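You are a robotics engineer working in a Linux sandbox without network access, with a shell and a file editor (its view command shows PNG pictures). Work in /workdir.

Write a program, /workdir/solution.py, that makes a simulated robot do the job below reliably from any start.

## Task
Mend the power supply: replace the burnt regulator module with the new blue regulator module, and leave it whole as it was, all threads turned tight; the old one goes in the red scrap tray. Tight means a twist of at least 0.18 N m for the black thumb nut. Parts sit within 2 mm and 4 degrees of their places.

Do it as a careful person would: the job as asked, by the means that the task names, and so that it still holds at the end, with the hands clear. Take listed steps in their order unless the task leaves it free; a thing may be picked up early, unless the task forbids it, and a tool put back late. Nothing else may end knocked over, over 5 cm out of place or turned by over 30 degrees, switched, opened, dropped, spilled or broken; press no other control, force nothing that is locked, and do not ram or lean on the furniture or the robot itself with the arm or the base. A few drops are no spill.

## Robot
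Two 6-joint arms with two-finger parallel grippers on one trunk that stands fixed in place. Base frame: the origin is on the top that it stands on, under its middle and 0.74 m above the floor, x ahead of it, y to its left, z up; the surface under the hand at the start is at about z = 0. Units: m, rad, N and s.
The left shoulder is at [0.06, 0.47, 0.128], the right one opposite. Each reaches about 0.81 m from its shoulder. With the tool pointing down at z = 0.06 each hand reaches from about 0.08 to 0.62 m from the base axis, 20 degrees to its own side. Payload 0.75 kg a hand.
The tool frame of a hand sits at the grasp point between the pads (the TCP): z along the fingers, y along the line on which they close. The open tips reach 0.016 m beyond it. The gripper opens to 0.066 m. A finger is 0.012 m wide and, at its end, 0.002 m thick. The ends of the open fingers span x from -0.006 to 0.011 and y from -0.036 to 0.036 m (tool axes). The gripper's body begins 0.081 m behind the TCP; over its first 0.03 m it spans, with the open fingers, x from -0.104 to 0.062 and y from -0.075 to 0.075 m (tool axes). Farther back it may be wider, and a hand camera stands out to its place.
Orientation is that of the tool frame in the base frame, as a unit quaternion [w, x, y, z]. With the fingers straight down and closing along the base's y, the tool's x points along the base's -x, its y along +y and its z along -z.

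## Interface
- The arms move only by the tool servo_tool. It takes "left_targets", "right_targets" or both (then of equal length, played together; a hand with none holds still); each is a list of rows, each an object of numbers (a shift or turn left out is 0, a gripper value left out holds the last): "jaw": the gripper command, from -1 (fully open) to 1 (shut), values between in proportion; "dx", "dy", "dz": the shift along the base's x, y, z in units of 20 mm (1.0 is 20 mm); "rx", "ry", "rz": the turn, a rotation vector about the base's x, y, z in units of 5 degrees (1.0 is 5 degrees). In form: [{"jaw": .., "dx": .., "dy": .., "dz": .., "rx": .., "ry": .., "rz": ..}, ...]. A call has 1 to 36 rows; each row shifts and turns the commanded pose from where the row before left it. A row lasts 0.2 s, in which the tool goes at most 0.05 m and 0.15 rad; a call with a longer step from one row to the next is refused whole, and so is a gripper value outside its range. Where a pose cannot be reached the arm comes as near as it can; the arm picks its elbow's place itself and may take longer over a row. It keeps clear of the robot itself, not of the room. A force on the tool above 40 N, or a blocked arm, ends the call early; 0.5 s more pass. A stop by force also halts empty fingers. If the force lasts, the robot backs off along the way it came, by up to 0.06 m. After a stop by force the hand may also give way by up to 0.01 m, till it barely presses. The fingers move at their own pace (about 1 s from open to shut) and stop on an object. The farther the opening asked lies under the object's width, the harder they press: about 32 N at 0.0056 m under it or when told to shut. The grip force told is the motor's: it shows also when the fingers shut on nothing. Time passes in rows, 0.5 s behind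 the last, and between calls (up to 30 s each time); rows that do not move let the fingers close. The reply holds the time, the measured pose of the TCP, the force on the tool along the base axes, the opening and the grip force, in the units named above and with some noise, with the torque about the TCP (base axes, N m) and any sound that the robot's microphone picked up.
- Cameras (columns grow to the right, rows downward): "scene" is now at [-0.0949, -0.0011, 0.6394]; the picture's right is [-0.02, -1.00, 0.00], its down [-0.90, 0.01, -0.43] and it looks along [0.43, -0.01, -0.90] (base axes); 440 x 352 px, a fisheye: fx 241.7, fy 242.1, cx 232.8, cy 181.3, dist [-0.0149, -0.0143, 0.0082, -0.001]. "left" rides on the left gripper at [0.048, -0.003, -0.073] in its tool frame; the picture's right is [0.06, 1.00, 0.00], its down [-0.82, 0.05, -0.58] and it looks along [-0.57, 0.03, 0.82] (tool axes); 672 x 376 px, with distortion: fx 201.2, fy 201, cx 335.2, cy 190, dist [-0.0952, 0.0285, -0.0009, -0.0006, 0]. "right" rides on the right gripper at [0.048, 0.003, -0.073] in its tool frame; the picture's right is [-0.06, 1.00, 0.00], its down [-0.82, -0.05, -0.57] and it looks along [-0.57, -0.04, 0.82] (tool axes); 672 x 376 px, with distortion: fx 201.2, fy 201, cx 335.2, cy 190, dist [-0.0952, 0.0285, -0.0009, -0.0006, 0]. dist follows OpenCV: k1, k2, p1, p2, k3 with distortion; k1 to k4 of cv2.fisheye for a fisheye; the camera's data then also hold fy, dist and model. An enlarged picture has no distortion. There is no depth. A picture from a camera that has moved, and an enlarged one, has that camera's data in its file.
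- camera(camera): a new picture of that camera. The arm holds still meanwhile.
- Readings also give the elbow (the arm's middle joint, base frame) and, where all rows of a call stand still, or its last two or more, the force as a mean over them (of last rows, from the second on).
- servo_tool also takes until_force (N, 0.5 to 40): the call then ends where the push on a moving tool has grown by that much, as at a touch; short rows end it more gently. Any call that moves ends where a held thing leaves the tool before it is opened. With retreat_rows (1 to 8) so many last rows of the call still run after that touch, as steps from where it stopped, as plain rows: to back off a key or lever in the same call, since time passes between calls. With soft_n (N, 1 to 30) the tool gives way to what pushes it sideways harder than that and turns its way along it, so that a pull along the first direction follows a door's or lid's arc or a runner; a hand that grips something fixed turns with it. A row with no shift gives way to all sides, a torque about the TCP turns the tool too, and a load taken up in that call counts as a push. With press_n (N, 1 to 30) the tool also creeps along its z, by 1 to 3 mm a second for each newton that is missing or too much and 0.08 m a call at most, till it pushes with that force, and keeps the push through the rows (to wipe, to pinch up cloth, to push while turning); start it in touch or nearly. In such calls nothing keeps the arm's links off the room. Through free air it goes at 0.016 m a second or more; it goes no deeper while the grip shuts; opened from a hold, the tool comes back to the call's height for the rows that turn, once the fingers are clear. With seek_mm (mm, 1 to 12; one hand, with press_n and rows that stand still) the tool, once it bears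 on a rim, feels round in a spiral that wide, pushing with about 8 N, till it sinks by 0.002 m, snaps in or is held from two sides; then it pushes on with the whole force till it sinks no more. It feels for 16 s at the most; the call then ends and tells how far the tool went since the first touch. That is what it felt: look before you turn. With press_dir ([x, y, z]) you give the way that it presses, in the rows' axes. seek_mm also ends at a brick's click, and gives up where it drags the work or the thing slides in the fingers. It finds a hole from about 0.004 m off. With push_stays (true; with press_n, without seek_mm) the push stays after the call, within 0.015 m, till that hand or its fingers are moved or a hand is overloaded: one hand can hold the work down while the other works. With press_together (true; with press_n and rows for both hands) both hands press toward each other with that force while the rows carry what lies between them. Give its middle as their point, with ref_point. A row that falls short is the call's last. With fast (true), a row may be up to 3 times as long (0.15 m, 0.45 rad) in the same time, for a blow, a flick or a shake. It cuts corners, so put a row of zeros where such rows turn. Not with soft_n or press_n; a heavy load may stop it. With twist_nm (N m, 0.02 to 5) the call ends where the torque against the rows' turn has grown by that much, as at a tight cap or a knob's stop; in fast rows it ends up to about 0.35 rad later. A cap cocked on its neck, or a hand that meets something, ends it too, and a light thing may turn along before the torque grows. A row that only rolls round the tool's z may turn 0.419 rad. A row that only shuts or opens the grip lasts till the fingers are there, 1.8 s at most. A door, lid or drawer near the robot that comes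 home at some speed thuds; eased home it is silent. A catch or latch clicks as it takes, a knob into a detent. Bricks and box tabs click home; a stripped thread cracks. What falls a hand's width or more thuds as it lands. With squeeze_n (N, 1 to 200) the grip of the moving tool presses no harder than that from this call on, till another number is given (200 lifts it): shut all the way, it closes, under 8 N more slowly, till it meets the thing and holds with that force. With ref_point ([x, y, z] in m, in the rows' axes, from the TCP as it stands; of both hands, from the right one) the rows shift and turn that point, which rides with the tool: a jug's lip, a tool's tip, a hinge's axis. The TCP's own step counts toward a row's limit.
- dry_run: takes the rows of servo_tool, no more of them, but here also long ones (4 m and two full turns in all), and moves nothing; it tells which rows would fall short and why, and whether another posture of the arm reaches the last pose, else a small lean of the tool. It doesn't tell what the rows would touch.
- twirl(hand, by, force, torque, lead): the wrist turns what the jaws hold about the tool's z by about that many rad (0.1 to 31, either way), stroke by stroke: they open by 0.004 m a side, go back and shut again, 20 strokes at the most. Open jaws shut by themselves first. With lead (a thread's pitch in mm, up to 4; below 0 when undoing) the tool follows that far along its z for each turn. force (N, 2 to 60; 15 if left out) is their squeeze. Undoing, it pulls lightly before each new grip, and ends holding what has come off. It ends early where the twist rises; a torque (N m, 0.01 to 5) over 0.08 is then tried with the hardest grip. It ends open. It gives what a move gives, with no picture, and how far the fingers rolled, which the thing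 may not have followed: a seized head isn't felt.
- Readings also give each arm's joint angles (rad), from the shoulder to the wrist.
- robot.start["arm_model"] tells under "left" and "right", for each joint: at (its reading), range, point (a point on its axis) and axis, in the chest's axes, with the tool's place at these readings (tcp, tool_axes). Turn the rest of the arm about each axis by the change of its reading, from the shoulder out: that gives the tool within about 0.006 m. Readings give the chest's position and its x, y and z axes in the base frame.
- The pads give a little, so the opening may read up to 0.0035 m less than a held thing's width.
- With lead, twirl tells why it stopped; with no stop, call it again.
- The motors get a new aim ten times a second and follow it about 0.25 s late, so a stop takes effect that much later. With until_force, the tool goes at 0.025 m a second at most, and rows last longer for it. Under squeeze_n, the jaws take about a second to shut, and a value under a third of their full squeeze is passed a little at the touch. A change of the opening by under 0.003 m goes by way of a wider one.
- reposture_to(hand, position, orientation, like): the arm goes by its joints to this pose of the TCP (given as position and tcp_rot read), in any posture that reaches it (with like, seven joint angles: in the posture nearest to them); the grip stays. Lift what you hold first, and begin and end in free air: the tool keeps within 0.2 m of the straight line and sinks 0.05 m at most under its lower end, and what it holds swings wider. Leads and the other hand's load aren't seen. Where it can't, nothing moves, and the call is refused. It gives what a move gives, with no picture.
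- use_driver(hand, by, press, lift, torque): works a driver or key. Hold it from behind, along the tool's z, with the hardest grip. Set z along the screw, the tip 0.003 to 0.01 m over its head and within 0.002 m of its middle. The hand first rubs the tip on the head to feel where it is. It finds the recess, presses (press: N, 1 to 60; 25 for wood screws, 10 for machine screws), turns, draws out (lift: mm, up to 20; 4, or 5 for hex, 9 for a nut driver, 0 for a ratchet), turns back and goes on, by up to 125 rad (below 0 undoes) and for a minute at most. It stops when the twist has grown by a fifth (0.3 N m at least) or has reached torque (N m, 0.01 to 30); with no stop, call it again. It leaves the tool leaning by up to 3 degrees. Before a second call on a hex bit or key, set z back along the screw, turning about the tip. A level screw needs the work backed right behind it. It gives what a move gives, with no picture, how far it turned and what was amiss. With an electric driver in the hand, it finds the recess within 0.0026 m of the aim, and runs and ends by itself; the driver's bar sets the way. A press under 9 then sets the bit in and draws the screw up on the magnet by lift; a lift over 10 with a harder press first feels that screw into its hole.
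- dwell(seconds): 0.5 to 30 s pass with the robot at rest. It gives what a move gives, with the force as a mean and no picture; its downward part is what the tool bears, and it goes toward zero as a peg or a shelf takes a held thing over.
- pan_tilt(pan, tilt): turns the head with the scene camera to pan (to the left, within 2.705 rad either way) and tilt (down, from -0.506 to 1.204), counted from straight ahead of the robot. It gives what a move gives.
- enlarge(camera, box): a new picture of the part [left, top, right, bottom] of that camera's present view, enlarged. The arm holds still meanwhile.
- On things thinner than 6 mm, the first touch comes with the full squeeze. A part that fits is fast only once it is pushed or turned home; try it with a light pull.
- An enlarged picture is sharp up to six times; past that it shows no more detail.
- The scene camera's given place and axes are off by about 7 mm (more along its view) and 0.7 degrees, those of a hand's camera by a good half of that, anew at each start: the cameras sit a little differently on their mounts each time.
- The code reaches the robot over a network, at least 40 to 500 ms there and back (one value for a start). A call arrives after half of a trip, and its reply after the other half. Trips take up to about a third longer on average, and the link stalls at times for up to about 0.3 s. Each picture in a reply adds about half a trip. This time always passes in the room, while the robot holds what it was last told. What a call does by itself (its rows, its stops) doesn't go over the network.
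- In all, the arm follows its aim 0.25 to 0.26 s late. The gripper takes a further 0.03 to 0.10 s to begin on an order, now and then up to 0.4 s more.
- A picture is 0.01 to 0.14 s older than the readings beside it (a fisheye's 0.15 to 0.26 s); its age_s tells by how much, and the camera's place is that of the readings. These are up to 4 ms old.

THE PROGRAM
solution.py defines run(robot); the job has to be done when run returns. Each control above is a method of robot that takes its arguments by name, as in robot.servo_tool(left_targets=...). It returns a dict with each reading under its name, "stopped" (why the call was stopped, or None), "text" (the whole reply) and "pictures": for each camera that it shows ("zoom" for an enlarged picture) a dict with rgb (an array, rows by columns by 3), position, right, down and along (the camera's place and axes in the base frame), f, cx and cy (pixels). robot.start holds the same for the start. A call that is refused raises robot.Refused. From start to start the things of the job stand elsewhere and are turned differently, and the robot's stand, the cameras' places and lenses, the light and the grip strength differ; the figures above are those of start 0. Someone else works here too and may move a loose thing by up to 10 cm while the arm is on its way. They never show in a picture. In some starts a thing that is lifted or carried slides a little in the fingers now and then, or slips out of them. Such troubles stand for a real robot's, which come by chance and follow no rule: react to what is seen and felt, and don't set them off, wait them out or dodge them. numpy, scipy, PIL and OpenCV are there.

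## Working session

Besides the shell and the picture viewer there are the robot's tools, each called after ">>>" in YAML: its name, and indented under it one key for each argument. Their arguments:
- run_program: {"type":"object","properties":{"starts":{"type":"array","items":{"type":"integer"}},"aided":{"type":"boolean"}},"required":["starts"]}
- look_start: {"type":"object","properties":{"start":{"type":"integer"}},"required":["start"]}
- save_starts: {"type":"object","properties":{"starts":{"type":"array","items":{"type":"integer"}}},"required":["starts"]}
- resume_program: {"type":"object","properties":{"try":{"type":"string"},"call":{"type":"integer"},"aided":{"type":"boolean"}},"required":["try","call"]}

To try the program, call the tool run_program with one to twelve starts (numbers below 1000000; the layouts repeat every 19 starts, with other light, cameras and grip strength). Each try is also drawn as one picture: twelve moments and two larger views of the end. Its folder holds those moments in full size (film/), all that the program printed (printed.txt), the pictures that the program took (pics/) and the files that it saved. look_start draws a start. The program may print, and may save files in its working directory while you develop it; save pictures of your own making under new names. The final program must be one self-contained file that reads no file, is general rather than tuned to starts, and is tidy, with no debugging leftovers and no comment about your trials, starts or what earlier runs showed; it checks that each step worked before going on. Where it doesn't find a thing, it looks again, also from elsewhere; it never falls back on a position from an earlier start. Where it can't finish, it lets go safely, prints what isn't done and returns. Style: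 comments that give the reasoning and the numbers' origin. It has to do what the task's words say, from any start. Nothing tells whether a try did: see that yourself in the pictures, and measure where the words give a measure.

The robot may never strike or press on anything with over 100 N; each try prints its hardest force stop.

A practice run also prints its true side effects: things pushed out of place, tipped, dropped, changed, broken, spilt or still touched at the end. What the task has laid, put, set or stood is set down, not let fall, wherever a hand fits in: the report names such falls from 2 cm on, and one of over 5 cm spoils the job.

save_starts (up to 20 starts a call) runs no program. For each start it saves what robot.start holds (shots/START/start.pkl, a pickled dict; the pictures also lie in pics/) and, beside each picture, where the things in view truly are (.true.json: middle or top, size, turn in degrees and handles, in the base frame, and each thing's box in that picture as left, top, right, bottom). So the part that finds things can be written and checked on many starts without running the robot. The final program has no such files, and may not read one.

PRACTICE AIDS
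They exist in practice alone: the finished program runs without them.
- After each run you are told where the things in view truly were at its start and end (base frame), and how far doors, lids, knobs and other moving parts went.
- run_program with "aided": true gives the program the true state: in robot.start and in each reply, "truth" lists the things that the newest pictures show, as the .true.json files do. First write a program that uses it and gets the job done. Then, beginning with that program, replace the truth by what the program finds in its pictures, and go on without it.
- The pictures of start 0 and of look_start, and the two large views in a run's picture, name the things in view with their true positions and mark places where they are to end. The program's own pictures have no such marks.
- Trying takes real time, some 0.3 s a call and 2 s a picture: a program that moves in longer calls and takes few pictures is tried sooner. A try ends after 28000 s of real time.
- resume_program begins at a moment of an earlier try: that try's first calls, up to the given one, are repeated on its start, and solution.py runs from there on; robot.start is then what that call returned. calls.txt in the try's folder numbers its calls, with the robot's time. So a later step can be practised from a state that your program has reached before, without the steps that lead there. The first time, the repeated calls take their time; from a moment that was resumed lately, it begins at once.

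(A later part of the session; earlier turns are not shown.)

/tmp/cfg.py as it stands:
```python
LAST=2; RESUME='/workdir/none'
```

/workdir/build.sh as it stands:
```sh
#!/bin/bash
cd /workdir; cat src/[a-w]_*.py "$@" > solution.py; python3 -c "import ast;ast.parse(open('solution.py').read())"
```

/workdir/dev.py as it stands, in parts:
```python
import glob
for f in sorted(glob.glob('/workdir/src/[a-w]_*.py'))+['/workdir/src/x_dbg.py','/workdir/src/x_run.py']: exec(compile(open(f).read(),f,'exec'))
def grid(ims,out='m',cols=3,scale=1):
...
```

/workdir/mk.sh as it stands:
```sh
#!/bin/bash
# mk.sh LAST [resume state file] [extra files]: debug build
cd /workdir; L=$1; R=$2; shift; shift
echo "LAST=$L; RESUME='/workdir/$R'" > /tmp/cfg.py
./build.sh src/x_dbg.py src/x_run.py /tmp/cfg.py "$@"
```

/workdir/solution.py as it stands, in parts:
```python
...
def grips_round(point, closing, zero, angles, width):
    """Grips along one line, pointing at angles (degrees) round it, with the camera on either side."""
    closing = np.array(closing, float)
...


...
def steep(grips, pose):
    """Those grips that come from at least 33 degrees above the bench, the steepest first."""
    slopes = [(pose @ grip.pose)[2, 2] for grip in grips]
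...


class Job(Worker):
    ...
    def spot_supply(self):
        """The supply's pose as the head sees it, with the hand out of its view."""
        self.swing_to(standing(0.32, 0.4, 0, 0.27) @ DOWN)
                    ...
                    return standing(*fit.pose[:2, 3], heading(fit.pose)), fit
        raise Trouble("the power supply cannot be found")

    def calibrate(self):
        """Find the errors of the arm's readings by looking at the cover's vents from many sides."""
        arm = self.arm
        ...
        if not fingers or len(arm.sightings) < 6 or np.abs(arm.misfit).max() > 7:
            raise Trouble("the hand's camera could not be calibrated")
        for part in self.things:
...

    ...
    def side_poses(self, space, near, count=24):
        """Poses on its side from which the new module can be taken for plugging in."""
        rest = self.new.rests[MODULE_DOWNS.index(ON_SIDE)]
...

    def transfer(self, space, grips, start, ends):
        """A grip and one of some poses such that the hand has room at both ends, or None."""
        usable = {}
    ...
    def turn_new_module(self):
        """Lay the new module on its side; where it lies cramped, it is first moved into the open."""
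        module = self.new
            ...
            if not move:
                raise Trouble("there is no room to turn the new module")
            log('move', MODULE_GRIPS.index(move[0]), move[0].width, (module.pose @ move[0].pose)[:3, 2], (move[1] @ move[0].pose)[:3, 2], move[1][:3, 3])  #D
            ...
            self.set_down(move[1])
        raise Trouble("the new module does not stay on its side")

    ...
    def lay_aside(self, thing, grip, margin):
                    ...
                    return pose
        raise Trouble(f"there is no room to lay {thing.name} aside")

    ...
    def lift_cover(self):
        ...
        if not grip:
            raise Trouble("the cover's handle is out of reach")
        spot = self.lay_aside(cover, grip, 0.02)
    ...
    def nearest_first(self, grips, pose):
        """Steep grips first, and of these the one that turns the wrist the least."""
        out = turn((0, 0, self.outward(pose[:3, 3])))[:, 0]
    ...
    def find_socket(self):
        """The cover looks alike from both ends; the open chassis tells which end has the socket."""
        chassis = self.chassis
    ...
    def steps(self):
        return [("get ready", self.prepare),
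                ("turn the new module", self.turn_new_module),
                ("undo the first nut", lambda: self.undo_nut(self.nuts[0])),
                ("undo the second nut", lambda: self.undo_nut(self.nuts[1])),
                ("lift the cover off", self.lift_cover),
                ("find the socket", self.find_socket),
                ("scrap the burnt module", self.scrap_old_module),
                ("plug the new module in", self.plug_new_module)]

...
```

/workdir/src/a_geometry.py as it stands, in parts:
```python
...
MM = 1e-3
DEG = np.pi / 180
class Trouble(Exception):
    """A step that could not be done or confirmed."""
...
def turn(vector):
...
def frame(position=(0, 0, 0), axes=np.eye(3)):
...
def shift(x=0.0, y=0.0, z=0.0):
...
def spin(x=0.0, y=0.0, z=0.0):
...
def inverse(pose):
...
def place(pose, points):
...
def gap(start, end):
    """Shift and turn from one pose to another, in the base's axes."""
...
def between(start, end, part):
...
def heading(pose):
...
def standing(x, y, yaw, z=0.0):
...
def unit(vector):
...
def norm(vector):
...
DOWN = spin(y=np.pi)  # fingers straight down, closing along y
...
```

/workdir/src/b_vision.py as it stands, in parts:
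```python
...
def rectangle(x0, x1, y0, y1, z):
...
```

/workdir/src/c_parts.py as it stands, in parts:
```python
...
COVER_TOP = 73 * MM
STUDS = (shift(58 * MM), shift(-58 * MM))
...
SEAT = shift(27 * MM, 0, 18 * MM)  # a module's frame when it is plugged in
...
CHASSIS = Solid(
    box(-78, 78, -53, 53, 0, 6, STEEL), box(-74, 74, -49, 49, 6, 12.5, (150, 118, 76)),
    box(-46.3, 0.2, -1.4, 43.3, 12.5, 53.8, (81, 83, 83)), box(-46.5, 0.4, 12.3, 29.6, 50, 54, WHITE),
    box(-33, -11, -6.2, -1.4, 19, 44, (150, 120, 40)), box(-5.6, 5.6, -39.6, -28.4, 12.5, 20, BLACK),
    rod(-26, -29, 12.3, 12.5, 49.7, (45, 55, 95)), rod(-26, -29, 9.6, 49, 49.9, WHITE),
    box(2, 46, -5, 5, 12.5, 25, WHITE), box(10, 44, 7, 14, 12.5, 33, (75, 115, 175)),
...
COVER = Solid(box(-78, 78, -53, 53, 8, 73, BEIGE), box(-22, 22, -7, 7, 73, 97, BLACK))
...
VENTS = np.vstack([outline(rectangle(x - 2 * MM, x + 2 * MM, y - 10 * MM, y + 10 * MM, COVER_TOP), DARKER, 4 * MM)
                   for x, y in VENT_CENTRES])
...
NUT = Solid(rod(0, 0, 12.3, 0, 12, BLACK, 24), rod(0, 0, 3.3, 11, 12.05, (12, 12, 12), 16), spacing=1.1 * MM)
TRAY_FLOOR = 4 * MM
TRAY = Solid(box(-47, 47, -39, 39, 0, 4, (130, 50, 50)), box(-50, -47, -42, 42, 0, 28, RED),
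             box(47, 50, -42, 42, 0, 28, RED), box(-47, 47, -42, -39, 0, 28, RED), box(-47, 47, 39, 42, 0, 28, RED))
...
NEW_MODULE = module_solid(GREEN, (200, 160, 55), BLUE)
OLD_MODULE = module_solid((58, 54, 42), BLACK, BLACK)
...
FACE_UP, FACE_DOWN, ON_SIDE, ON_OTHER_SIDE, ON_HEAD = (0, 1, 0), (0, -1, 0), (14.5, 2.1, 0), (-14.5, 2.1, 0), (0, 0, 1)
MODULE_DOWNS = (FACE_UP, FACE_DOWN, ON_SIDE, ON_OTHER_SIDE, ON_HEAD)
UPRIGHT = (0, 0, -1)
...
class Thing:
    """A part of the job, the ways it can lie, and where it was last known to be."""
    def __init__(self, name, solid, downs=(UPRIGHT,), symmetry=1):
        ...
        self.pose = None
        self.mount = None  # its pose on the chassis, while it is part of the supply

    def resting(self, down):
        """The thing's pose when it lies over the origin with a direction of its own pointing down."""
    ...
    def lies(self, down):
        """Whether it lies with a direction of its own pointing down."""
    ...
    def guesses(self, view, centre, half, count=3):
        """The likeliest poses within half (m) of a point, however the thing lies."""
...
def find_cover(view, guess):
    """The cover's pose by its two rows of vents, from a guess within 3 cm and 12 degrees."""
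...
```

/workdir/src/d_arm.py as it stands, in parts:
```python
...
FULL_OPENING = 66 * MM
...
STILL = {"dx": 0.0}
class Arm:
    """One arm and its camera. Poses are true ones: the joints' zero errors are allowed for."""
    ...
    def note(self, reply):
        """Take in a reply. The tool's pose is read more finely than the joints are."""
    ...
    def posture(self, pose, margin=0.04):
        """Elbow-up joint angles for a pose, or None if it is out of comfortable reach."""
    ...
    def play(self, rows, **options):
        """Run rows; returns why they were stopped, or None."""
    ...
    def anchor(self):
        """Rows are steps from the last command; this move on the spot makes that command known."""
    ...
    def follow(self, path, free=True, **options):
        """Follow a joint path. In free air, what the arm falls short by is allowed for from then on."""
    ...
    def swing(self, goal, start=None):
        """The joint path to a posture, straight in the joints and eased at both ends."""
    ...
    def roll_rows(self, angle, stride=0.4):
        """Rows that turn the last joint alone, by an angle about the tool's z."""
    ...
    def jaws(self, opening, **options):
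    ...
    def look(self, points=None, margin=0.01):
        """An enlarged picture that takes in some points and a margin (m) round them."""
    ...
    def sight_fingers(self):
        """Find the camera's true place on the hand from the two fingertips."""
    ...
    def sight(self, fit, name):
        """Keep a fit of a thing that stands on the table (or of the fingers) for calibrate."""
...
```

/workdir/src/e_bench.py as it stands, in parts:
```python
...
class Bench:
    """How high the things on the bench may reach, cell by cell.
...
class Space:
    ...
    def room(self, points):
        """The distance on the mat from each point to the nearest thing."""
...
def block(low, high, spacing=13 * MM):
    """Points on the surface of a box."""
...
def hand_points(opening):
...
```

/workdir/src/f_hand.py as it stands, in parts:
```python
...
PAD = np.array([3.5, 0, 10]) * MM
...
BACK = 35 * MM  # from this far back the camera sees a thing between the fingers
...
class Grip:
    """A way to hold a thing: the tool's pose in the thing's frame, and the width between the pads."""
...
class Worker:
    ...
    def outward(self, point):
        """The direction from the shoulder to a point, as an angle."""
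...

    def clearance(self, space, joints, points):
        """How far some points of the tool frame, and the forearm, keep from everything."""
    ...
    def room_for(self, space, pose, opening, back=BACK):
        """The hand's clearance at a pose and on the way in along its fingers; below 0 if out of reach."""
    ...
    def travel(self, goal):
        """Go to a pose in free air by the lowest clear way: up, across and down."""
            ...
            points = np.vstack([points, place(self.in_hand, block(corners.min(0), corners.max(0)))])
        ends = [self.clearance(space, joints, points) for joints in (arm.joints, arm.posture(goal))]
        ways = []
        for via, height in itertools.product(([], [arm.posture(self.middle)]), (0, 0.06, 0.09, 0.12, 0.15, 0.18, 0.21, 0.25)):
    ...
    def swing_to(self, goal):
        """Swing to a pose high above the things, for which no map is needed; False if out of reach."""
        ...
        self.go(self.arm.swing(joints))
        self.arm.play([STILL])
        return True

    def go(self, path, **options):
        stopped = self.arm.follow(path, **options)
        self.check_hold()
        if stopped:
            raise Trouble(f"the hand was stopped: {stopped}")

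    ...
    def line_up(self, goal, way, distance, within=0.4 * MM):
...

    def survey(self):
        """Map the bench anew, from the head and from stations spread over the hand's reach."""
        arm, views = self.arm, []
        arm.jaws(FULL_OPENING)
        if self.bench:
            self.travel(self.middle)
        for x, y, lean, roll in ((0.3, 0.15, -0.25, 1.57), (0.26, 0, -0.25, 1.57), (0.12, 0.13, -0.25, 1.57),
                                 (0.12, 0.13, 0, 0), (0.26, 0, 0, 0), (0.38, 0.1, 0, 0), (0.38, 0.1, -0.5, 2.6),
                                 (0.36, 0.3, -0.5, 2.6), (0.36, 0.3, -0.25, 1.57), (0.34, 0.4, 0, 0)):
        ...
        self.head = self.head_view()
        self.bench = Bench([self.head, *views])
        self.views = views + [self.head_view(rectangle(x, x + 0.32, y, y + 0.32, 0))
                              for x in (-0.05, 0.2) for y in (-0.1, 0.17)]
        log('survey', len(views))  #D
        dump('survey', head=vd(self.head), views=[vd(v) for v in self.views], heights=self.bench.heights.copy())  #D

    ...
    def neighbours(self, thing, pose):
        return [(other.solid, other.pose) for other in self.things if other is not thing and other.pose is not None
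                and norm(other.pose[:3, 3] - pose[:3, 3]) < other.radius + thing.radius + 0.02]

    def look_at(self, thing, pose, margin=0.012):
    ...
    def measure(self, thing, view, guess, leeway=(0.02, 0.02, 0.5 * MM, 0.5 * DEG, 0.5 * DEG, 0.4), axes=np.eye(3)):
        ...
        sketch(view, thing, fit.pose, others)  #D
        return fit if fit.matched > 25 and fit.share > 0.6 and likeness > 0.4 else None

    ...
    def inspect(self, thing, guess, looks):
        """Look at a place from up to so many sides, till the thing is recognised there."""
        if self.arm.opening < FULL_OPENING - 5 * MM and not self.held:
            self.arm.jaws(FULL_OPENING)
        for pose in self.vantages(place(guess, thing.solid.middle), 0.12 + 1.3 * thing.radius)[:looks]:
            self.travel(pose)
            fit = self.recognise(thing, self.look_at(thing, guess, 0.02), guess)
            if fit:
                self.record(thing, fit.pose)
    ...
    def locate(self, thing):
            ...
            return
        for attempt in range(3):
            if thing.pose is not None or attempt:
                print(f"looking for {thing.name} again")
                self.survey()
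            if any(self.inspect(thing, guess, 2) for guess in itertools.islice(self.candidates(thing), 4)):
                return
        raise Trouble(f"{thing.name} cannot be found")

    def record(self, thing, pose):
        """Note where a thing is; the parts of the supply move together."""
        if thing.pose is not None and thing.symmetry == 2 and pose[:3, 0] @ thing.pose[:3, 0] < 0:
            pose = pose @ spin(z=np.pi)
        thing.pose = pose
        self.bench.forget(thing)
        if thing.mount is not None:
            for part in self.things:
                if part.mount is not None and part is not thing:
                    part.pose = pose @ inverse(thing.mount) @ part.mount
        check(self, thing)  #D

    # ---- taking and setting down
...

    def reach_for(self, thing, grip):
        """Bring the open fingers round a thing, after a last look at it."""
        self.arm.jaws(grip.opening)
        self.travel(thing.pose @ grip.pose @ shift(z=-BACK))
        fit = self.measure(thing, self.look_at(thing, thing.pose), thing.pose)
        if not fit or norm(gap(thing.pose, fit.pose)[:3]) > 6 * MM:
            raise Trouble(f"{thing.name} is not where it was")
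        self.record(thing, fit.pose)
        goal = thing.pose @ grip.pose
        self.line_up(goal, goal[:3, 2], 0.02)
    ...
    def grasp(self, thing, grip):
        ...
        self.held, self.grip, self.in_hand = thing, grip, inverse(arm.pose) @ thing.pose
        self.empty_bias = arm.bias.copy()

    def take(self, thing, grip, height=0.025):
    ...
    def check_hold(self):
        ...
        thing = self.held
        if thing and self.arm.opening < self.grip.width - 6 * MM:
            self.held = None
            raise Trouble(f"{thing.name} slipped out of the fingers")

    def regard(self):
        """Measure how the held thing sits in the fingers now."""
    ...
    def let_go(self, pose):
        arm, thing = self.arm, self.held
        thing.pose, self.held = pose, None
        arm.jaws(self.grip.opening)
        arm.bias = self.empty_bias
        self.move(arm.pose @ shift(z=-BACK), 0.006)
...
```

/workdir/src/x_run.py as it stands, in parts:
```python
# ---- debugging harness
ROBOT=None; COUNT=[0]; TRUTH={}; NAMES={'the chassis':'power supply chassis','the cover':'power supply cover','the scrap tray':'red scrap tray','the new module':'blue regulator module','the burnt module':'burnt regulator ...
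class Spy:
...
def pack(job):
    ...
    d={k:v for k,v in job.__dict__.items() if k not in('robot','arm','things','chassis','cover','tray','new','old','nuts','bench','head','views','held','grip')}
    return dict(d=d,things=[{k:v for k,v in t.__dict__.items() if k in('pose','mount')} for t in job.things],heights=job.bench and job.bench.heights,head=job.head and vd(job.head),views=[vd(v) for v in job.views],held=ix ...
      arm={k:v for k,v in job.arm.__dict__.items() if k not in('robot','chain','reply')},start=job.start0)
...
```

```bash
cd /workdir && python3 - <<'E'
p='/workdir/src/f_hand.py'; s=open(p).read()
def rep(a,b,n=1):
    global s
    assert s.count(a)>=1,a
    s=s.replace(a,b) if n==0 else s.replace(a,b,n)
rep('''    def clearance(self, space, joints, points):''','''    def upright(self, point, roll=0.0):
        """The tool pointing down at a point, its last joint turned by an angle about the tool's z."""
        return frame(point) @ spin(z=self.outward(point)) @ DOWN @ spin(z=roll + self.arm.zero[5] * self.arm.roll_sign)

    def clearance(self, space, joints, points):''')
rep('''        ends = [self.clearance(space, joints, points) for joints in (arm.joints, arm.posture(goal))]
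''','''        if arm.posture(goal) is None:
            raise Trouble("a pose is out of reach")
        ends = [self.clearance(space, joints, points) for joints in (arm.joints, arm.posture(goal))]
''')
rep('''        arm.jaws(FULL_OPENING)
        if self.bench:
            self.travel(self.middle)
''','''        if self.bench:
            self.travel(self.middle)
        self.open_wide()
''')
rep('''        self.bench = Bench([self.head, *views])
''','''        self.bench = Bench([self.head, *views])
        for thing in self.things:
            if thing.pose is not None and thing is not self.held:
                self.bench.forget(thing)
''')
rep('''    def survey(self):''','''    def open_wide(self):
        if not self.held and self.arm.opening < FULL_OPENING - 5 * MM:
            self.arm.jaws(FULL_OPENING)

    def survey(self):''')
rep('''        if self.arm.opening < FULL_OPENING - 5 * MM and not self.held:
            self.arm.jaws(FULL_OPENING)
        for pose in self.vantages(place(guess, thing.solid.middle), 0.12 + 1.3 * thing.radius)[:looks]:
            self.travel(pose)
''','''        for pose in self.vantages(place(guess, thing.solid.middle), 0.12 + 1.3 * thing.radius)[:looks]:
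            self.travel(pose)
            self.open_wide()
''')
rep('''                and norm(other.pose[:3, 3] - pose[:3, 3]) < other.radius + thing.radius + 0.02]
''','''                and (other is self.held or norm(other.pose[:3, 3] - pose[:3, 3]) < other.radius + thing.radius + 0.02)]
''')
rep('''        self.arm.play([STILL])
        return self.arm.look(place(pose, thing.solid.corners), margin)
''','''        self.arm.play([STILL])
        view = self.arm.look(place(pose, thing.solid.corners), margin)
        self.check_hold()
        if self.held:
            self.held.pose = view.tool @ self.in_hand
        return view
''')
rep('''        for attempt in range(3):
            if thing.pose is not None or attempt:
                print(f"looking for {thing.name} again")
                self.survey()
''','''        for attempt in range(3):
            if thing.pose is not None or attempt or not self.views:
                print(f"looking for {thing.name} again")
                self.forget(thing)
                self.survey()
''')
rep('''    def record(self, thing, pose):
        """Note where a thing is; the parts of the supply move together."""
        if thing.pose is not None and thing.symmetry == 2 and pose[:3, 0] @ thing.pose[:3, 0] < 0:
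            pose = pose @ spin(z=np.pi)
        thing.pose = pose
        self.bench.forget(thing)
        if thing.mount is not None:
            for part in self.things:
                if part.mount is not None and part is not thing:
                    part.pose = pose @ inverse(thing.mount) @ part.mount
        check(self, thing)  #D
''','''    def with_parts(self, thing):
        """A thing and all that moves with it."""
        return [part for part in self.things if part.mount is not None] if thing.mount is not None else [thing]

    def forget(self, thing):
        for part in self.with_parts(thing):
            part.pose = None

    def record(self, thing, pose):
        """Note where a thing is."""
        if thing.symmetry == 2 and pose[:3, 0] @ thing.front < 0:
            pose = pose @ spin(z=np.pi)
        for part in self.with_parts(thing):
            part.pose = pose if part is thing else pose @ inverse(thing.mount) @ part.mount
            part.front = part.pose[:3, 0]
            self.bench.forget(part)
        check(self, thing)  #D

    def confirm(self, thing, within=6 * MM, margin=0.012):
        """Measure a thing anew from where the hand is now."""
        fit = self.measure(thing, self.look_at(thing, thing.pose, margin), thing.pose)
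        if not fit or norm(gap(thing.pose, fit.pose)[:3]) > within:
            raise Trouble(f"{thing.name} is not where it was")
        self.record(thing, fit.pose)
''')
rep('''    def reach_for(self, thing, grip):
        """Bring the open fingers round a thing, after a last look at it."""
        self.arm.jaws(grip.opening)
        self.travel(thing.pose @ grip.pose @ shift(z=-BACK))
        fit = self.measure(thing, self.look_at(thing, thing.pose), thing.pose)
        if not fit or norm(gap(thing.pose, fit.pose)[:3]) > 6 * MM:
            raise Trouble(f"{thing.name} is not where it was")
        self.record(thing, fit.pose)
''','''    def reach_for(self, thing, grip, landmark=None):
        """Bring the open fingers round a thing, after a last look at it or at what it is mounted on."""
        self.arm.jaws(grip.opening)
        self.travel(thing.pose @ grip.pose @ shift(z=-BACK))
        self.confirm(landmark or thing)
''')
rep('''        self.empty_bias = arm.bias.copy()
''','''        self.empty_bias, self.views = arm.bias.copy(), []  # the survey's pictures are out of date now
''')
rep('''        if thing and self.arm.opening < self.grip.width - 6 * MM:
            self.held = None
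''','''        if thing and self.arm.opening < self.grip.width - 6 * MM:
            self.held, self.arm.bias = None, self.empty_bias
            if thing.mount is None:
                thing.pose = None
''')
rep('''        self.check_hold()
        fit = self.measure(thing, view, view.tool @ self.in_hand, (4 * MM, MM, 4 * MM, DEG, 5 * DEG, DEG), view.tool[:3, :3])
''','''        fit = self.measure(thing, view, thing.pose, (8 * MM, 2 * MM, 8 * MM, 3 * DEG, 10 * DEG, 3 * DEG), view.tool[:3, :3])
''')
rep('''        thing.pose, self.held = pose, None
        arm.jaws(self.grip.opening)
''','''        self.held, thing.front = None, pose[:3, 0]
        self.record(thing, pose)
        arm.jaws(self.grip.opening)
''')
open(p,'w').write(s)
p='/workdir/src/c_parts.py'; s=open(p).read()
rep('''        self.mount = None  # its''','''        self.front = np.zeros(3)  # its x axis when last seen, to tell alike ends apart
        self.mount = None  # its''')
open(p,'w').write(s)
p='/workdir/src/x_run.py'; s=open(p).read()
rep("if k in('pose','mount')","if k in('pose','mount','front')")
open(p,'w').write(s)
E
cat > src/g_job.py <<'E'


# ---------------------------------------------------------------- the job

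def grips_round(point, closing, zero, angles, width):
    """Grips along one line, pointing at angles (degrees) round it, with the camera on either side."""
    closing = np.array(closing, float)
    return [Grip(point, side * closing, turn(closing * angle * DEG) @ zero, width) for angle in angles for side in (1, -1)]


ALL_ROUND = np.arange(-180, 180, 7.5)
MODULE_GRIPS = (grips_round((-2, 0, 23), (0, 0, 1), (0, 1, 0), ALL_ROUND, 46)  # from the tab's end to the top
                + grips_round((0, 10.5, 30.5), (0, 0, 1), (0, -1, 0), np.arange(-55, 56, 5), 31)  # the heat sink alone
                + grips_round((0, 0, 30), (1, 0, 0), (0, 1, 0), ALL_ROUND, 38)  # across the board
                + grips_round((0, 5.1, 36), (0, 1, 0), (0, 0, -1), ALL_ROUND, 20.4))  # from the chip to the fins
# Between the transformer and the stud there is room only for fingers on the chip and the fins.
PULL_GRIPS = grips_round((0, 5.1, 35), (0, 1, 0), (0, 0, -1), (0, -15), 20.4)
# A module that lies on its side can be taken so at a slant, which the socket allows too.
# At 37 degrees the camera clears the mat by about 13 mm.
PLUG_GRIP = Grip((0, 5.1, 37), (0, -1, 0), (np.sin(37 * DEG), 0, -np.cos(37 * DEG)), 20.4)
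COVER_GRIPS = grips_round((0, 0, 87), (0, 1, 0), (0, 0, -1), (0, -15, 15, -30, 30), 14.4)
TRANSFORMER_GRIPS = grips_round((-23, 26, 44), (1, 0, 0), (0, 0, -1), (0,), 46.5)
# The nut lies on the tool's axis, the fingertips 3 mm above its underside.
NUT_GRIP = Grip((0, 0, 9.5), (0, 1, 0), (0, 0, -1), 24.4, 25, PAD * (0, 0, 1))
STROKE = 2.85  # the last joint turns 3.05 rad either way


def steep(grips, pose):
    """Those grips that come from at least 33 degrees above the bench, the steepest first."""
    slopes = [(pose @ grip.pose)[2, 2] for grip in grips]
    return [grips[k] for k in np.argsort(np.round(slopes, 2), kind="stable") if slopes[k] < -np.sin(33 * DEG)]


def hull(solid):
    return block(solid.corners.min(0), solid.corners.max(0))


class Job(Worker):

    def __init__(self, robot):
        self.chassis = Thing("the chassis", CHASSIS)
        self.cover = Thing("the cover", COVER, symmetry=2)
        self.tray = Thing("the scrap tray", TRAY, symmetry=2)
        self.new = Thing("the new module", NEW_MODULE, MODULE_DOWNS)
        self.old = Thing("the burnt module", OLD_MODULE, MODULE_DOWNS)
        self.nuts = [Thing("a thumb nut", NUT, symmetry=30) for _ in STUDS]
        super().__init__(robot, [self.chassis, self.cover, self.tray, self.new, self.old, *self.nuts])
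        self.chassis.mount = self.cover.mount = np.eye(4)
        self.old.mount = SEAT
        for nut, stud in zip(self.nuts, STUDS):
            nut.mount = stud @ shift(z=COVER_TOP)
        self.moved_by = np.eye(4)  # how the robot has shifted the supply, in the supply's frame

    @property
    def supply(self):
        """The part by which the supply is recognised."""
        return self.chassis if self.cover.mount is None else self.cover

    # ---- getting ready

    def prepare(self):
        """The supply and the new module lie on the left, so the right arm is put aside."""
        right = Arm(self.robot, "right")
        right.anchor()
        right.follow(right.swing(right.posture(standing(0.28, -0.42, 0, 0.27) @ DOWN)))
        self.arm.anchor()
        supply = self.calibrate()
        self.survey()
        # Till the cover is off, the socket is taken to be at the far end.
        self.cover.front = supply[:3, 3] - self.shoulder
        self.record(self.cover, supply)
        self.locate(self.tray)
        self.locate(self.new)

    def spot_supply(self):
        """The supply's pose as the head sees it, with the hand out of its view."""
        self.swing_to(standing(0.32, 0.4, 0, 0.27) @ DOWN)
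        for pan, tilt in ((0.35, 1.1), (0.5, 1.0)):
            self.arm.note(self.robot.pan_tilt(pan=pan, tilt=tilt))
            self.arm.play([STILL] * 2)
            self.head = self.head_view()
            for _, guess in self.cover.guesses(self.head, np.array([0.28, 0.14]), 0.22, 5):
                fit = find_cover(self.head_view(place(guess, rectangle(-0.1, 0.1, -0.08, 0.08, COVER_TOP))), guess)
                if fit:
                    return standing(*fit.pose[:2, 3], heading(fit.pose))
        raise Trouble("the power supply cannot be found")

    def calibrate(self):
        """Find the errors of the arm's readings by looking at the cover's vents from many sides."""
        arm, supply = self.arm, self.spot_supply()
        arm.sightings, fingers = [], False
        for yaw, roll, lean in ((0, 0, -0.2), (0, 0.4, -0.2), (0, -0.4, -0.2), (0, 0, -0.6), (1.3, 0, -0.1), (-1.3, 0, -0.1),
                                (2.4, 0, -0.4), (0, 0, 0.15)):
            above = standing(*supply[:2, 3], self.outward(supply[:3, 3]), COVER_TOP)
            if not self.swing_to(above @ spin(roll, lean) @ spin(z=yaw) @ DOWN @ shift(0.005, 0, -0.1)):
                continue
            if not fingers:
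                fingers = arm.sight_fingers()
                arm.calibrate()
            view = arm.look(place(supply, VENTS[:, :3]), 0.03 if len(arm.sightings) < 3 else 0.01)
            fit = find_cover(view, supply)
            log('cal', fingers, fit and (fit.matched, fit.expected, mmdeg(gap(supply, fit.pose))))  #D
            if fit:
                arm.sight(fit, "supply")
                supply = arm.calibrate()["supply"]
        log('zero', arm.zero / DEG, 'mount', six(inverse(arm.told_mount) @ arm.mount), np.abs(arm.misfit).max())  #D
        if not fingers or len(arm.sightings) < 6 or np.abs(arm.misfit).max() > 7:
            raise Trouble("the hand's camera could not be calibrated")
        return supply

    # ---- putting the supply where the hand can work on it

    def workable(self, space, pose):
        """Whether the hand can get at both nuts and at the socket of a supply that stands at a pose."""
        tools = [self.upright(place(pose @ stud, (0, 0, 0.13)), roll) for stud in STUDS for roll in (-2.5, -1, 1, 2.5)]
        return (all(self.room_for(space, tool, NUT_GRIP.opening, 0) > 0.02 for tool in tools) and
                all(self.room_for(space, pose @ spin(z=off) @ SEAT @ PLUG_GRIP.pose, PLUG_GRIP.opening) > 0.011
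                    for off in (-4 * DEG, 4 * DEG)))

    def can_slide(self, space, end):
        """Whether the supply meets nothing on its way to a pose."""
        rooms = [space.room(place(between(self.chassis.pose, end, part), hull(CHASSIS))).min() for part in np.linspace(0, 1, 9)]
        return min(rooms) >= min(0.012, rooms[0])

    def align_supply(self):
        """Draw the supply nearer or turn it, as little as will do."""
        for _ in range(4):
            self.locate(self.supply)
            space, start = self.space(*self.with_parts(self.chassis)), self.chassis.pose
            if self.workable(space, start):
                return
            moves = itertools.product(np.arange(0, 0.13, 0.015), (0, -0.8, 0.8), np.arange(-180, 180, 6) * DEG)
            for distance, way, angle in sorted(moves, key=lambda move: move[0] + 0.1 * abs(move[2]) + MM * abs(move[1])):
                step = turn((0, 0, self.outward(start[:3, 3]) + way)) @ (-distance, 0, 0)
                # The supply lags behind the soft arm, so the aim lies a little farther on.
                aim = shift(*step + 0.008 * unit(step)) @ start @ spin(z=angle + 5 * DEG * np.sign(angle))
                if (self.workable(space, shift(*step) @ start @ spin(z=angle)) and self.workable(space, aim)
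                        and self.can_slide(space, aim)):
                    self.slide_supply(aim)
                    break
            else:
                break
        raise Trouble("the supply cannot be brought within the hand's reach")

    def slide_supply(self, end):
        """Slide the supply on the mat, by its handle or, when it is open, by its transformer."""
        supply, start = self.supply, self.chassis.pose
        space = self.space(*self.with_parts(supply))
        grips = COVER_GRIPS[:2] if supply is self.cover else TRANSFORMER_GRIPS
        for part, grip in itertools.product((1, 0.5, 0.25), self.nearest_first(grips, start)):
            poses = [between(start, end, part * k / 4) for k in range(5)]
            if all(self.room_for(space, pose @ grip.pose, grip.opening) > 0.01 for pose in poses):
                break
        else:
            raise Trouble("the supply cannot be taken hold of")
        log('slide', mmdeg(gap(start, end)), part)  #D
        self.reach_for(supply, grip)
        self.grasp(supply, grip)
        for pose in poses:  # a light pull upwards eases the friction
            self.move(shift(z=4 * MM) @ self.tool_for(pose), 0.003, free=False)
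            log('sliding', mmdeg(gap(self.tool_for(pose), self.arm.pose)), self.arm.force, self.arm.opening)  #D
        reached = self.arm.pose @ self.in_hand
        reached = standing(*reached[:2, 3], heading(reached))
        self.move(self.tool_for(reached), 0.003, free=False)
        self.let_go(reached)
        self.confirm(supply, 0.015)
        self.moved_by = self.moved_by @ inverse(start) @ self.chassis.pose

    def restore_supply(self):
        """Put the supply back where it stood, unless it is nearly there."""
        for _ in range(4):
            if norm(self.moved_by[:2, 3]) < 0.015 and abs(heading(self.moved_by)) < 12 * DEG:
                return
            self.locate(self.cover)
            home = self.chassis.pose @ inverse(self.moved_by)
            if not self.can_slide(self.space(*self.with_parts(self.cover)), home):
                return
            self.slide_supply(home)

    def nearest_first(self, grips, pose):
        """Steep grips first, and of these the one that turns the wrist the least."""
        out = turn((0, 0, self.outward(pose[:3, 3])))[:, 0]
        return sorted(grips, key=lambda grip: round((pose @ grip.pose)[2, 2], 2) + 0.004 * (pose @ grip.pose)[:3, 0] @ out)

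    # ---- the new module: from lying anyhow to lying on its side

    def side_poses(self, space, near, count=30):
        """Poses on its side from which the new module can be taken for plugging in."""
        rest = self.new.rests[MODULE_DOWNS.index(ON_SIDE)]
        pointing = np.arctan2(*(rest @ PLUG_GRIP.pose)[1::-1, 2])
        poses, tried = [], []
        for spot in self.spots(space, 0.05, near):
            if len(poses) < count and all(norm(spot - other) > 0.05 for other in tried):
                tried.append(spot)
                for off in np.array([35, 60, 85, -35, -60, -85]) * DEG:
                    pose = standing(*spot[:2], self.outward(spot) + off - pointing) @ rest
                    if (self.out_of_the_way(self.new, pose) and all(
                            self.room_for(space, pose @ spin(x=slip) @ PLUG_GRIP.pose, PLUG_GRIP.opening) > 0.01
                            for slip in (-4 * DEG, 4 * DEG))):
                        poses.append(pose)
        return poses

    def transfer(self, space, grips, start, ends):
        """A grip and one of some poses such that the hand has room at both ends, or None."""
        rooms = {grip: self.room_for(space, start @ grip.pose, grip.opening) for grip in steep(grips, start)
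                 if any(steep([grip], end) for end in ends[:1])}
        for need, end in itertools.product((0.011, 0.007), ends):
            for grip in sorted(rooms, key=lambda grip: max((start @ grip.pose)[2, 2], (end @ grip.pose)[2, 2])):
                if rooms[grip] > need and self.room_for(space, end @ grip.pose, grip.opening) > need:
                    return grip, end
        return None

    def turn_new_module(self):
        """Lay the new module on its side; where it lies cramped, it is first moved into the open."""
        module = self.new
        for _ in range(5):
            self.locate(module)
            space = self.space(module)
            if module.lies(ON_SIDE) and self.best_grip(module, [PLUG_GRIP], space=space):
                return
            sides = self.side_poses(space, module.pose[:3, 3])
            move = self.transfer(space, MODULE_GRIPS, module.pose, sides)
            spots = self.spots(space, 0.07, module.pose[:3, 3])[:40:8]
            for spot, rest, yaw in itertools.product(spots, module.rests[:2], np.arange(8) * np.pi / 4):
                if move:
                    break
                stage = standing(*spot[:2], self.outward(spot) + yaw) @ rest
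                if self.transfer(space, MODULE_GRIPS, stage, sides[:10]):
                    move = self.transfer(space, MODULE_GRIPS, module.pose, [stage])
            if not move:
                raise Trouble("there is no room to turn the new module")
            log('move', MODULE_GRIPS.index(move[0]), move[0].width, (module.pose @ move[0].pose)[:3, 2], (move[1] @ move[0].pose)[:3, 2], move[1][:3, 3])  #D
            self.take(module, move[0])
            self.set_down(move[1])
        raise Trouble("the new module does not stay on its side")

    # ---- laying parts aside

    def out_of_the_way(self, thing, pose):
        """Whether a part at a pose leaves room for the slanted hand to take and plug the new module."""
        if self.new.mount is not None:
            return True
        ends = [self.chassis.pose @ SEAT] + [self.new.pose] * (thing is not self.new and self.new.pose is not None)
        points = np.vstack([place(inverse(pose) @ end @ PLUG_GRIP.pose @ shift(z=-back), hand_points(PLUG_GRIP.opening))
                            for end in ends for back in (0, BACK)])
        corners = thing.solid.corners
        return not ((points > corners.min(0) - 0.025) & (points < corners.max(0) + 0.025)).all(1).any()

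    def spot_aside(self, thing, grip, margin):
        """An upright pose on the mat for a part, with a margin (m) of bare mat round it."""
        space, points = self.space(thing), hull(thing.solid)
        for spot in self.spots(space, points[:, 1].max() + margin, thing.pose[:3, 3]):
            for yaw in np.array([0, 30, -30, 60, -60, 90, -90]) * DEG:
                pose = standing(*spot[:2], heading(thing.pose) + yaw) @ thing.rests[0]
                if (space.room(place(pose, points)).min() > margin and self.out_of_the_way(thing, pose)
                        and self.room_for(space, pose @ grip.pose, grip.opening) > 0.0075):
                    return pose
        raise Trouble(f"there is no room to lay {thing.name} aside")

    # ---- opening the supply

    def spun(self, pose, roll):
        """A nut's pose, taken to be turned so that gripping it puts the last joint at an angle."""
        return standing(*pose[:2, 3], heading(self.upright(pose[:3, 3], roll) @ inverse(NUT_GRIP.pose)), pose[2, 3])

    def gauge_nut(self, nut):
        """Measure a nut on its stud; returns how far it stands above the cover."""
        fit = self.measure(nut, self.look_at(nut, nut.pose, 8 * MM), nut.pose, (0.01, 0.01, 0.005, 0.005, 0.005, 0.001))
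        if not fit:
            raise Trouble("a thumb nut is not where it was")
        nut.pose = fit.pose
        return place(inverse(self.cover.pose), nut.pose[:3, 3])[2] - COVER_TOP

    def undo_nut(self, nut):
        arm = self.arm
        self.locate(self.cover)
        nut.mount = inverse(self.cover.pose) @ self.spun(nut.pose, STROKE)
        self.record(self.cover, self.cover.pose)
        self.reach_for(nut, NUT_GRIP, self.cover)
        for stroke in range(9):
            rise = self.gauge_nut(nut)
            goal = self.spun(nut.pose, STROKE) @ NUT_GRIP.pose
            log('nut', stroke, rise / MM, mmdeg(gap(goal, arm.pose)))  #D
            if norm(gap(goal, arm.pose)[:3]) > 1.5 * MM:
                self.move(goal, 0.003)
            self.grasp(nut, NUT_GRIP)
            arm.play(arm.roll_rows(-2 * STROKE))
            log('stroke', stroke, mmdeg(gap(goal, arm.pose))[:3], arm.torque)  #D
            if stroke == 8:
                break
            self.held = None
            arm.jaws(NUT_GRIP.opening - 4 * MM)
            arm.play(arm.roll_rows(2 * STROKE))
        self.lift(0.025)
        self.regard()
        self.confirm(self.cover)
        self.set_down(self.spun(self.spot_aside(nut, NUT_GRIP, 0.035), 0))
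        self.locate(nut)

    def lift_cover(self):
        cover = self.cover
        self.locate(cover)
        grip = self.best_grip(cover, self.nearest_first(COVER_GRIPS, cover.pose), space=self.space(*self.with_parts(cover)))
        if not grip:
            raise Trouble("the cover's handle is out of reach")
        spot = self.spot_aside(cover, grip, 0.02)
        self.reach_for(cover, grip)
        self.grasp(cover, grip)
        self.lift(0.03)
        self.move(shift(z=0.07) @ self.arm.pose)
        self.set_down(spot)
        self.locate(cover)

    def find_socket(self):
        """The cover looks alike from both ends; the open chassis tells which end has the socket."""
        front = self.chassis.front
        self.locate(self.chassis)
        if self.chassis.front @ front < 0:
            self.cover.pose, self.cover.front = self.cover.pose @ spin(z=np.pi), -self.cover.front
            self.moved_by = spin(z=np.pi) @ self.moved_by @ spin(z=np.pi)

    # ---- changing the modules

    def scrap_old_module(self):
        old, arm = self.old, self.arm
        self.locate(self.tray)
        grip = self.best_grip(old, self.nearest_first(PULL_GRIPS, old.pose), space=self.space(old, self.chassis))
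        self.reach_for(old, grip, self.chassis)
        self.grasp(old, grip)
        old.mount = None
        goal = arm.pose
        self.move(shift(z=0.03) @ arm.pose, 0.002, free=False)
        log('pulled', said(arm.reply), mmdeg(gap(goal, arm.pose)))  #D
        self.move(shift(z=0.02) @ arm.pose)
        self.regard()
        space, found = self.space(), []
        for lean, yaw in itertools.product((1, -1, 0.5, -0.5), np.arange(8) * np.pi / 4):
            pose = self.tray.pose @ standing(0, 0, yaw, TRAY_FLOOR) @ old.resting((lean, 0, -1))
            found.append((min(self.room_for(space, self.tool_for(pose), grip.opening, 0.02), 0.011) + 0.002 * abs(lean), pose))
        self.set_down(max(found, key=lambda pair: pair[0])[1])
        self.locate(self.tray)

    def plug_new_module(self):
        new, arm, chassis = self.new, self.arm, self.chassis
        self.align_supply()
        self.turn_new_module()
        self.take(new, PLUG_GRIP)
        self.regard()
        self.travel(self.tool_for(chassis.pose @ shift(z=0.035) @ SEAT))
        for _ in range(2):
            self.regard()
            self.confirm(chassis, margin=0)
            goal = self.tool_for(chassis.pose @ SEAT)
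            self.line_up(goal, UPRIGHT, 0.013, 0.25 * MM)
        for depth in (8, 5, 2, -1, -4, -7, -10):
            self.move(shift(z=depth * MM) @ goal, 0.002, free=False)
            log('plug', depth, mmdeg(gap(goal, arm.pose)), arm.force, said(arm.reply))  #D
        self.regard()
        self.move(goal, 0.002, free=False)
        new.mount = SEAT
        self.let_go(chassis.pose @ SEAT)
        self.locate(chassis)
        fit = self.measure(new, self.look_at(new, new.pose), new.pose)
        log('seated', six(inverse(new.pose) @ fit.pose))  #D

    def steps(self):
        return [("get ready", self.prepare),
                ("bring the supply within reach", self.align_supply),
                ("turn the new module", self.turn_new_module),
                ("undo the first nut", lambda: self.undo_nut(self.nuts[0])),
                ("undo the second nut", lambda: self.undo_nut(self.nuts[1])),
                ("lift the cover off", self.lift_cover),
                ("find the socket", self.find_socket),
                ("scrap the burnt module", self.scrap_old_module),
                ("plug the new module in", self.plug_new_module)]
E
./mk.sh 9 none
```

```text
(no output)
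```

>>> run_program:
  starts: [0]
  aided: true

```text
start 0: the program ran to its end; ended at 327 s after 187 calls; force stops 0; side effects: none; picture: runs/025_start0/film.png
truly, at the start (base frame, m): power supply chassis middle [0.314, 0.06, 0.042], turned -56.0 degrees; power supply cover middle [0.314, 0.06, 0.053], turned -56.0 degrees; blue regulator module middle [0.395, 0.209, 0.01], turned -114.0 degrees; black thumb nut middle [0.282, 0.109, 0.079], turned -56.0 degrees; black thumb nut middle [0.346, 0.012, 0.079], turned -56.0 degrees; red scrap tray top [0.43, 0.325, 0.004], turned -47.0 degrees; serial card middle [0.298, -0.127, 0.044], turned -90.0 degrees; video card middle [0.266, -0.127, 0.044], turned -90.0 degrees; processor card middle [0.33, -0.127, 0.044], turned -90.0 degrees; memory card middle [0.234, -0.127, 0.044], turned -90.0 degrees; sound card middle [0.362, -0.127, 0.044], turned -90.0 degrees; program card middle [0.394, -0.127, 0.044], turned -90.0 degrees; pink card holder middle [0.315, -0.127, 0.018], turned -90.0 degrees; spacer sleeve middle [0.452, -0.077, 0.046], turned 90.0 degrees; red scrap tray middle [0.43, 0.325, 0.014], turned 133.0 degrees; spacer sleeve middle [0.452, -0.123, 0.046], turned 90.0 degrees
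truly, at the end (base frame, m): power supply chassis middle [0.314, 0.06, 0.042], turned -56.0 degrees; power supply cover middle [0.314, 0.06, 0.053], turned -56.0 degrees; blue regulator module middle [0.395, 0.209, 0.01], turned -114.0 degrees; black thumb nut middle [0.282, 0.109, 0.079], turned -56.0 degrees; black thumb nut middle [0.346, 0.012, 0.079], turned -56.0 degrees; red scrap tray top [0.43, 0.325, 0.004], turned -47.0 degrees; spacer sleeve middle [0.452, -0.077, 0.046], turned 90.0 degrees; program card middle [0.394, -0.127, 0.044], turned -90.0 degrees; sound card middle [0.362, -0.127, 0.044], turned -90.0 degrees; spacer sleeve middle [0.452, -0.123, 0.046], turned 90.0 degrees; processor card middle [0.33, -0.127, 0.044], turned -90.0 degrees; serial card middle [0.298, -0.127, 0.044], turned -90.0 degrees; pink peg holder middle [0.452, -0.127, 0.013], turned -90.0 degrees; green blade fuse middle [0.452, -0.171, 0.024], turned -90.0 degrees; pink card holder middle [0.315, -0.127, 0.018], turned -90.0 degrees; video card middle [0.266, -0.127, 0.044], turned -90.0 degrees
looking for the scrap tray again
looking for the scrap tray again
FAILED 0 get ready 187 Trouble('the scrap tray cannot be found')
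```

```bash
cd /workdir && ./L 025 0 | head -32; ./F 025 $(ls runs/025*/ | grep '^f0' | head -4 | sed 's/f0*//; s/.jpg//')
```

```text
[0] ===== 0 get ready 0 cpu 0.436
[13] cal True (312, 312, [-6.05, -4.79, 2.74, -2.51, 3.38, 1.67]))
[16] cal True (311, 312, [ 0.02, -0.61, 0.41, 0.02, 0.04, -0.05]))
[19] cal True (312, 312, [ 0.31, 0.05, -0.16, -0.16, -0.09, 0.17]))
[22] cal True (304, 312, [ 0.27, -0.08, 0.34, -0.08, -0.07, 0.03]))
[25] cal True (312, 312, [ 0.06, 0.15, -0.1 , 0.05, 0.13, -0.06]))
[28] cal True (308, 309, [ 0.11, -0.27, -0.04, -0.1 , 0.03, -0.06]))
[32] cal True (312, 312, [-0.34, 0.02, 0.12, -0.1 , 0.21, -0.04]))
[35] cal True (309, 312, [ 0.16, 0. , 0.1 , 0.09, 0.13, -0.02]))
[35] zero [-0. 0.31 0.01 -3.82 0.22 -0.42] mount [-1.98 1.24 4.6 -0.01 0.29 -0.02] 1.0417
[70] survey 10
[70] truth the cover [321.28 69.15 52.5 ] off [ 7.28 9.15 -0.5 ] yaw -56.0
[70] candidate the scrap tray 0.94 [429.84 337.9 14. ]
[70] travel 0 0 19 18
[73] fit the scrap tray 209 0.56 0.94 [ 2.35 -2.17 -0.03 -0.02 0.06 1.45]
[73] fit the scrap tray 208 0.56 0.94 [ 0.68 -0.51 -0.03 -0.02 0.06 -0.55]
[73] candidate the scrap tray 0.65 [ 360.11 -149.93 14. ]
[73] candidate the scrap tray 0.54 [442.15 -85.36 14. ]
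[73] travel 0 0 17 2
[76] fit the scrap tray 19 0.05 0.36 [-0.21 -0.94 0.06 0.01 -0.04 -1.13]
[76] fit the scrap tray 58 0.15 0.55 [-0.51 1.14 -0.07 0. 0.02 0.62]
[76] travel 0 0 27 1
[79] fit the scrap tray 20 0.05 0.42 [-0.29 -2.19 0.13 -0.06 0.01 -1.28]
[79] fit the scrap tray 64 0.17 0.58 [ 0.59 -0.51 0.01 0.01 -0.03 -1.28]
[79] candidate the scrap tray 0.53 [267.92 -83.38 14. ]
[79] travel 0.15 0 12 18
[82] fit the scrap tray 34 0.08 0.49 [ 1.12 -0.91 0.02 -0.02 -0.01 -2.2 ]
[82] fit the scrap tray 116 0.3 0.63 [ 0.57 -0.14 0.06 -0.05 -0.11 0.86]
[82] travel 0 0 20 8
[85] fit the scrap tray 41 0.11 0.52 [ 1.75 -0.69 0.02 -0.04 0.12 -2.37]
[85] fit the scrap tray 97 0.24 0.68 [-1.38 0.73 -0.03 -0.02 0.05 0.71]
[85] travel 0 0 23 10
```

View /workdir/v/m.png

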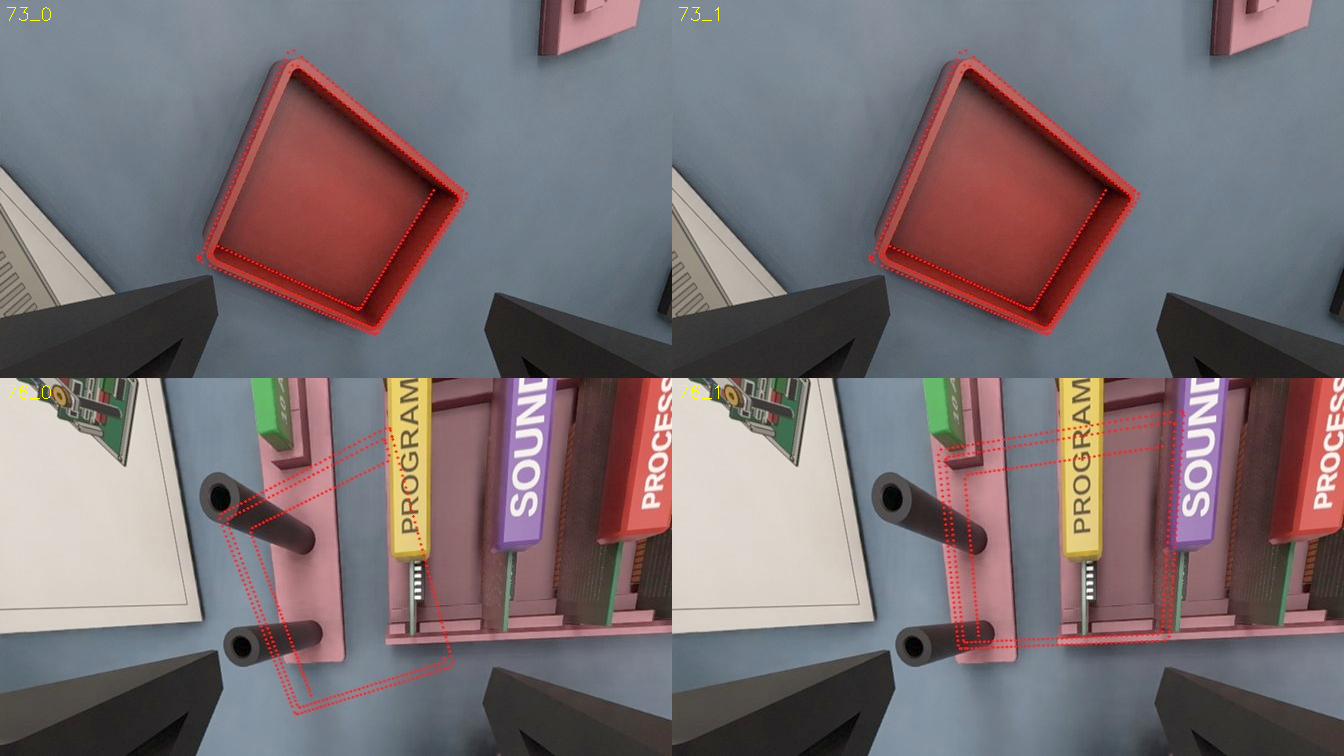

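```bash
cd /workdir && sed -i 's/return fit if fit.matched > 25 and fit.share > 0.6 and likeness > 0.4 else None/return fit if fit.matched > 25 and fit.share > 0.42 and fit.share + likeness > 1.2 else None/' src/f_hand.py && ./mk.sh 9 none
```

```text
(no output)
```

>>> run_program:
  starts: [0]
  aided: true

```text
start 0: the program ran to its end; ended at 147 s after 83 calls; force stops 0; side effects: none; picture: runs/026_start0/film.png
truly, at the start (base frame, m): power supply chassis middle [0.314, 0.06, 0.042], turned -56.0 degrees; power supply cover middle [0.314, 0.06, 0.053], turned -56.0 degrees; blue regulator module middle [0.395, 0.209, 0.01], turned -114.0 degrees; black thumb nut middle [0.282, 0.109, 0.079], turned -56.0 degrees; black thumb nut middle [0.346, 0.012, 0.079], turned -56.0 degrees; red scrap tray top [0.43, 0.325, 0.004], turned -47.0 degrees; serial card middle [0.298, -0.127, 0.044], turned -90.0 degrees; video card middle [0.266, -0.127, 0.044], turned -90.0 degrees; processor card middle [0.33, -0.127, 0.044], turned -90.0 degrees; memory card middle [0.234, -0.127, 0.044], turned -90.0 degrees; sound card middle [0.362, -0.127, 0.044], turned -90.0 degrees; program card middle [0.394, -0.127, 0.044], turned -90.0 degrees; pink card holder middle [0.315, -0.127, 0.018], turned -90.0 degrees; spacer sleeve middle [0.452, -0.077, 0.046], turned 90.0 degrees; red scrap tray middle [0.43, 0.325, 0.014], turned 133.0 degrees; spacer sleeve middle [0.452, -0.123, 0.046], turned 90.0 degrees
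truly, at the end (base frame, m): power supply chassis middle [0.314, 0.06, 0.042], turned -56.0 degrees; power supply cover middle [0.314, 0.06, 0.053], turned -56.0 degrees; blue regulator module middle [0.395, 0.209, 0.01], turned -114.0 degrees; black thumb nut middle [0.282, 0.109, 0.079], turned -56.0 degrees; black thumb nut middle [0.346, 0.012, 0.079], turned -56.0 degrees; red scrap tray top [0.43, 0.325, 0.004], turned -47.0 degrees; processor card middle [0.33, -0.127, 0.044], turned -90.0 degrees; serial card middle [0.298, -0.127, 0.044], turned -90.0 degrees; sound card middle [0.362, -0.127, 0.044], turned -90.0 degrees; video card middle [0.266, -0.127, 0.044], turned -90.0 degrees; spacer sleeve middle [0.452, -0.077, 0.046], turned 90.0 degrees; program card middle [0.394, -0.127, 0.044], turned -90.0 degrees; memory card middle [0.234, -0.127, 0.044], turned -90.0 degrees; pink card holder middle [0.315, -0.127, 0.018], turned -90.0 degrees; spacer sleeve middle [0.452, -0.123, 0.046], turned 90.0 degrees; pink module holder middle [0.285, 0.266, 0.011], turned -90.0 degrees
FAILED 1 bring the supply within reach 83 Trouble('the cover is not where it was')
```

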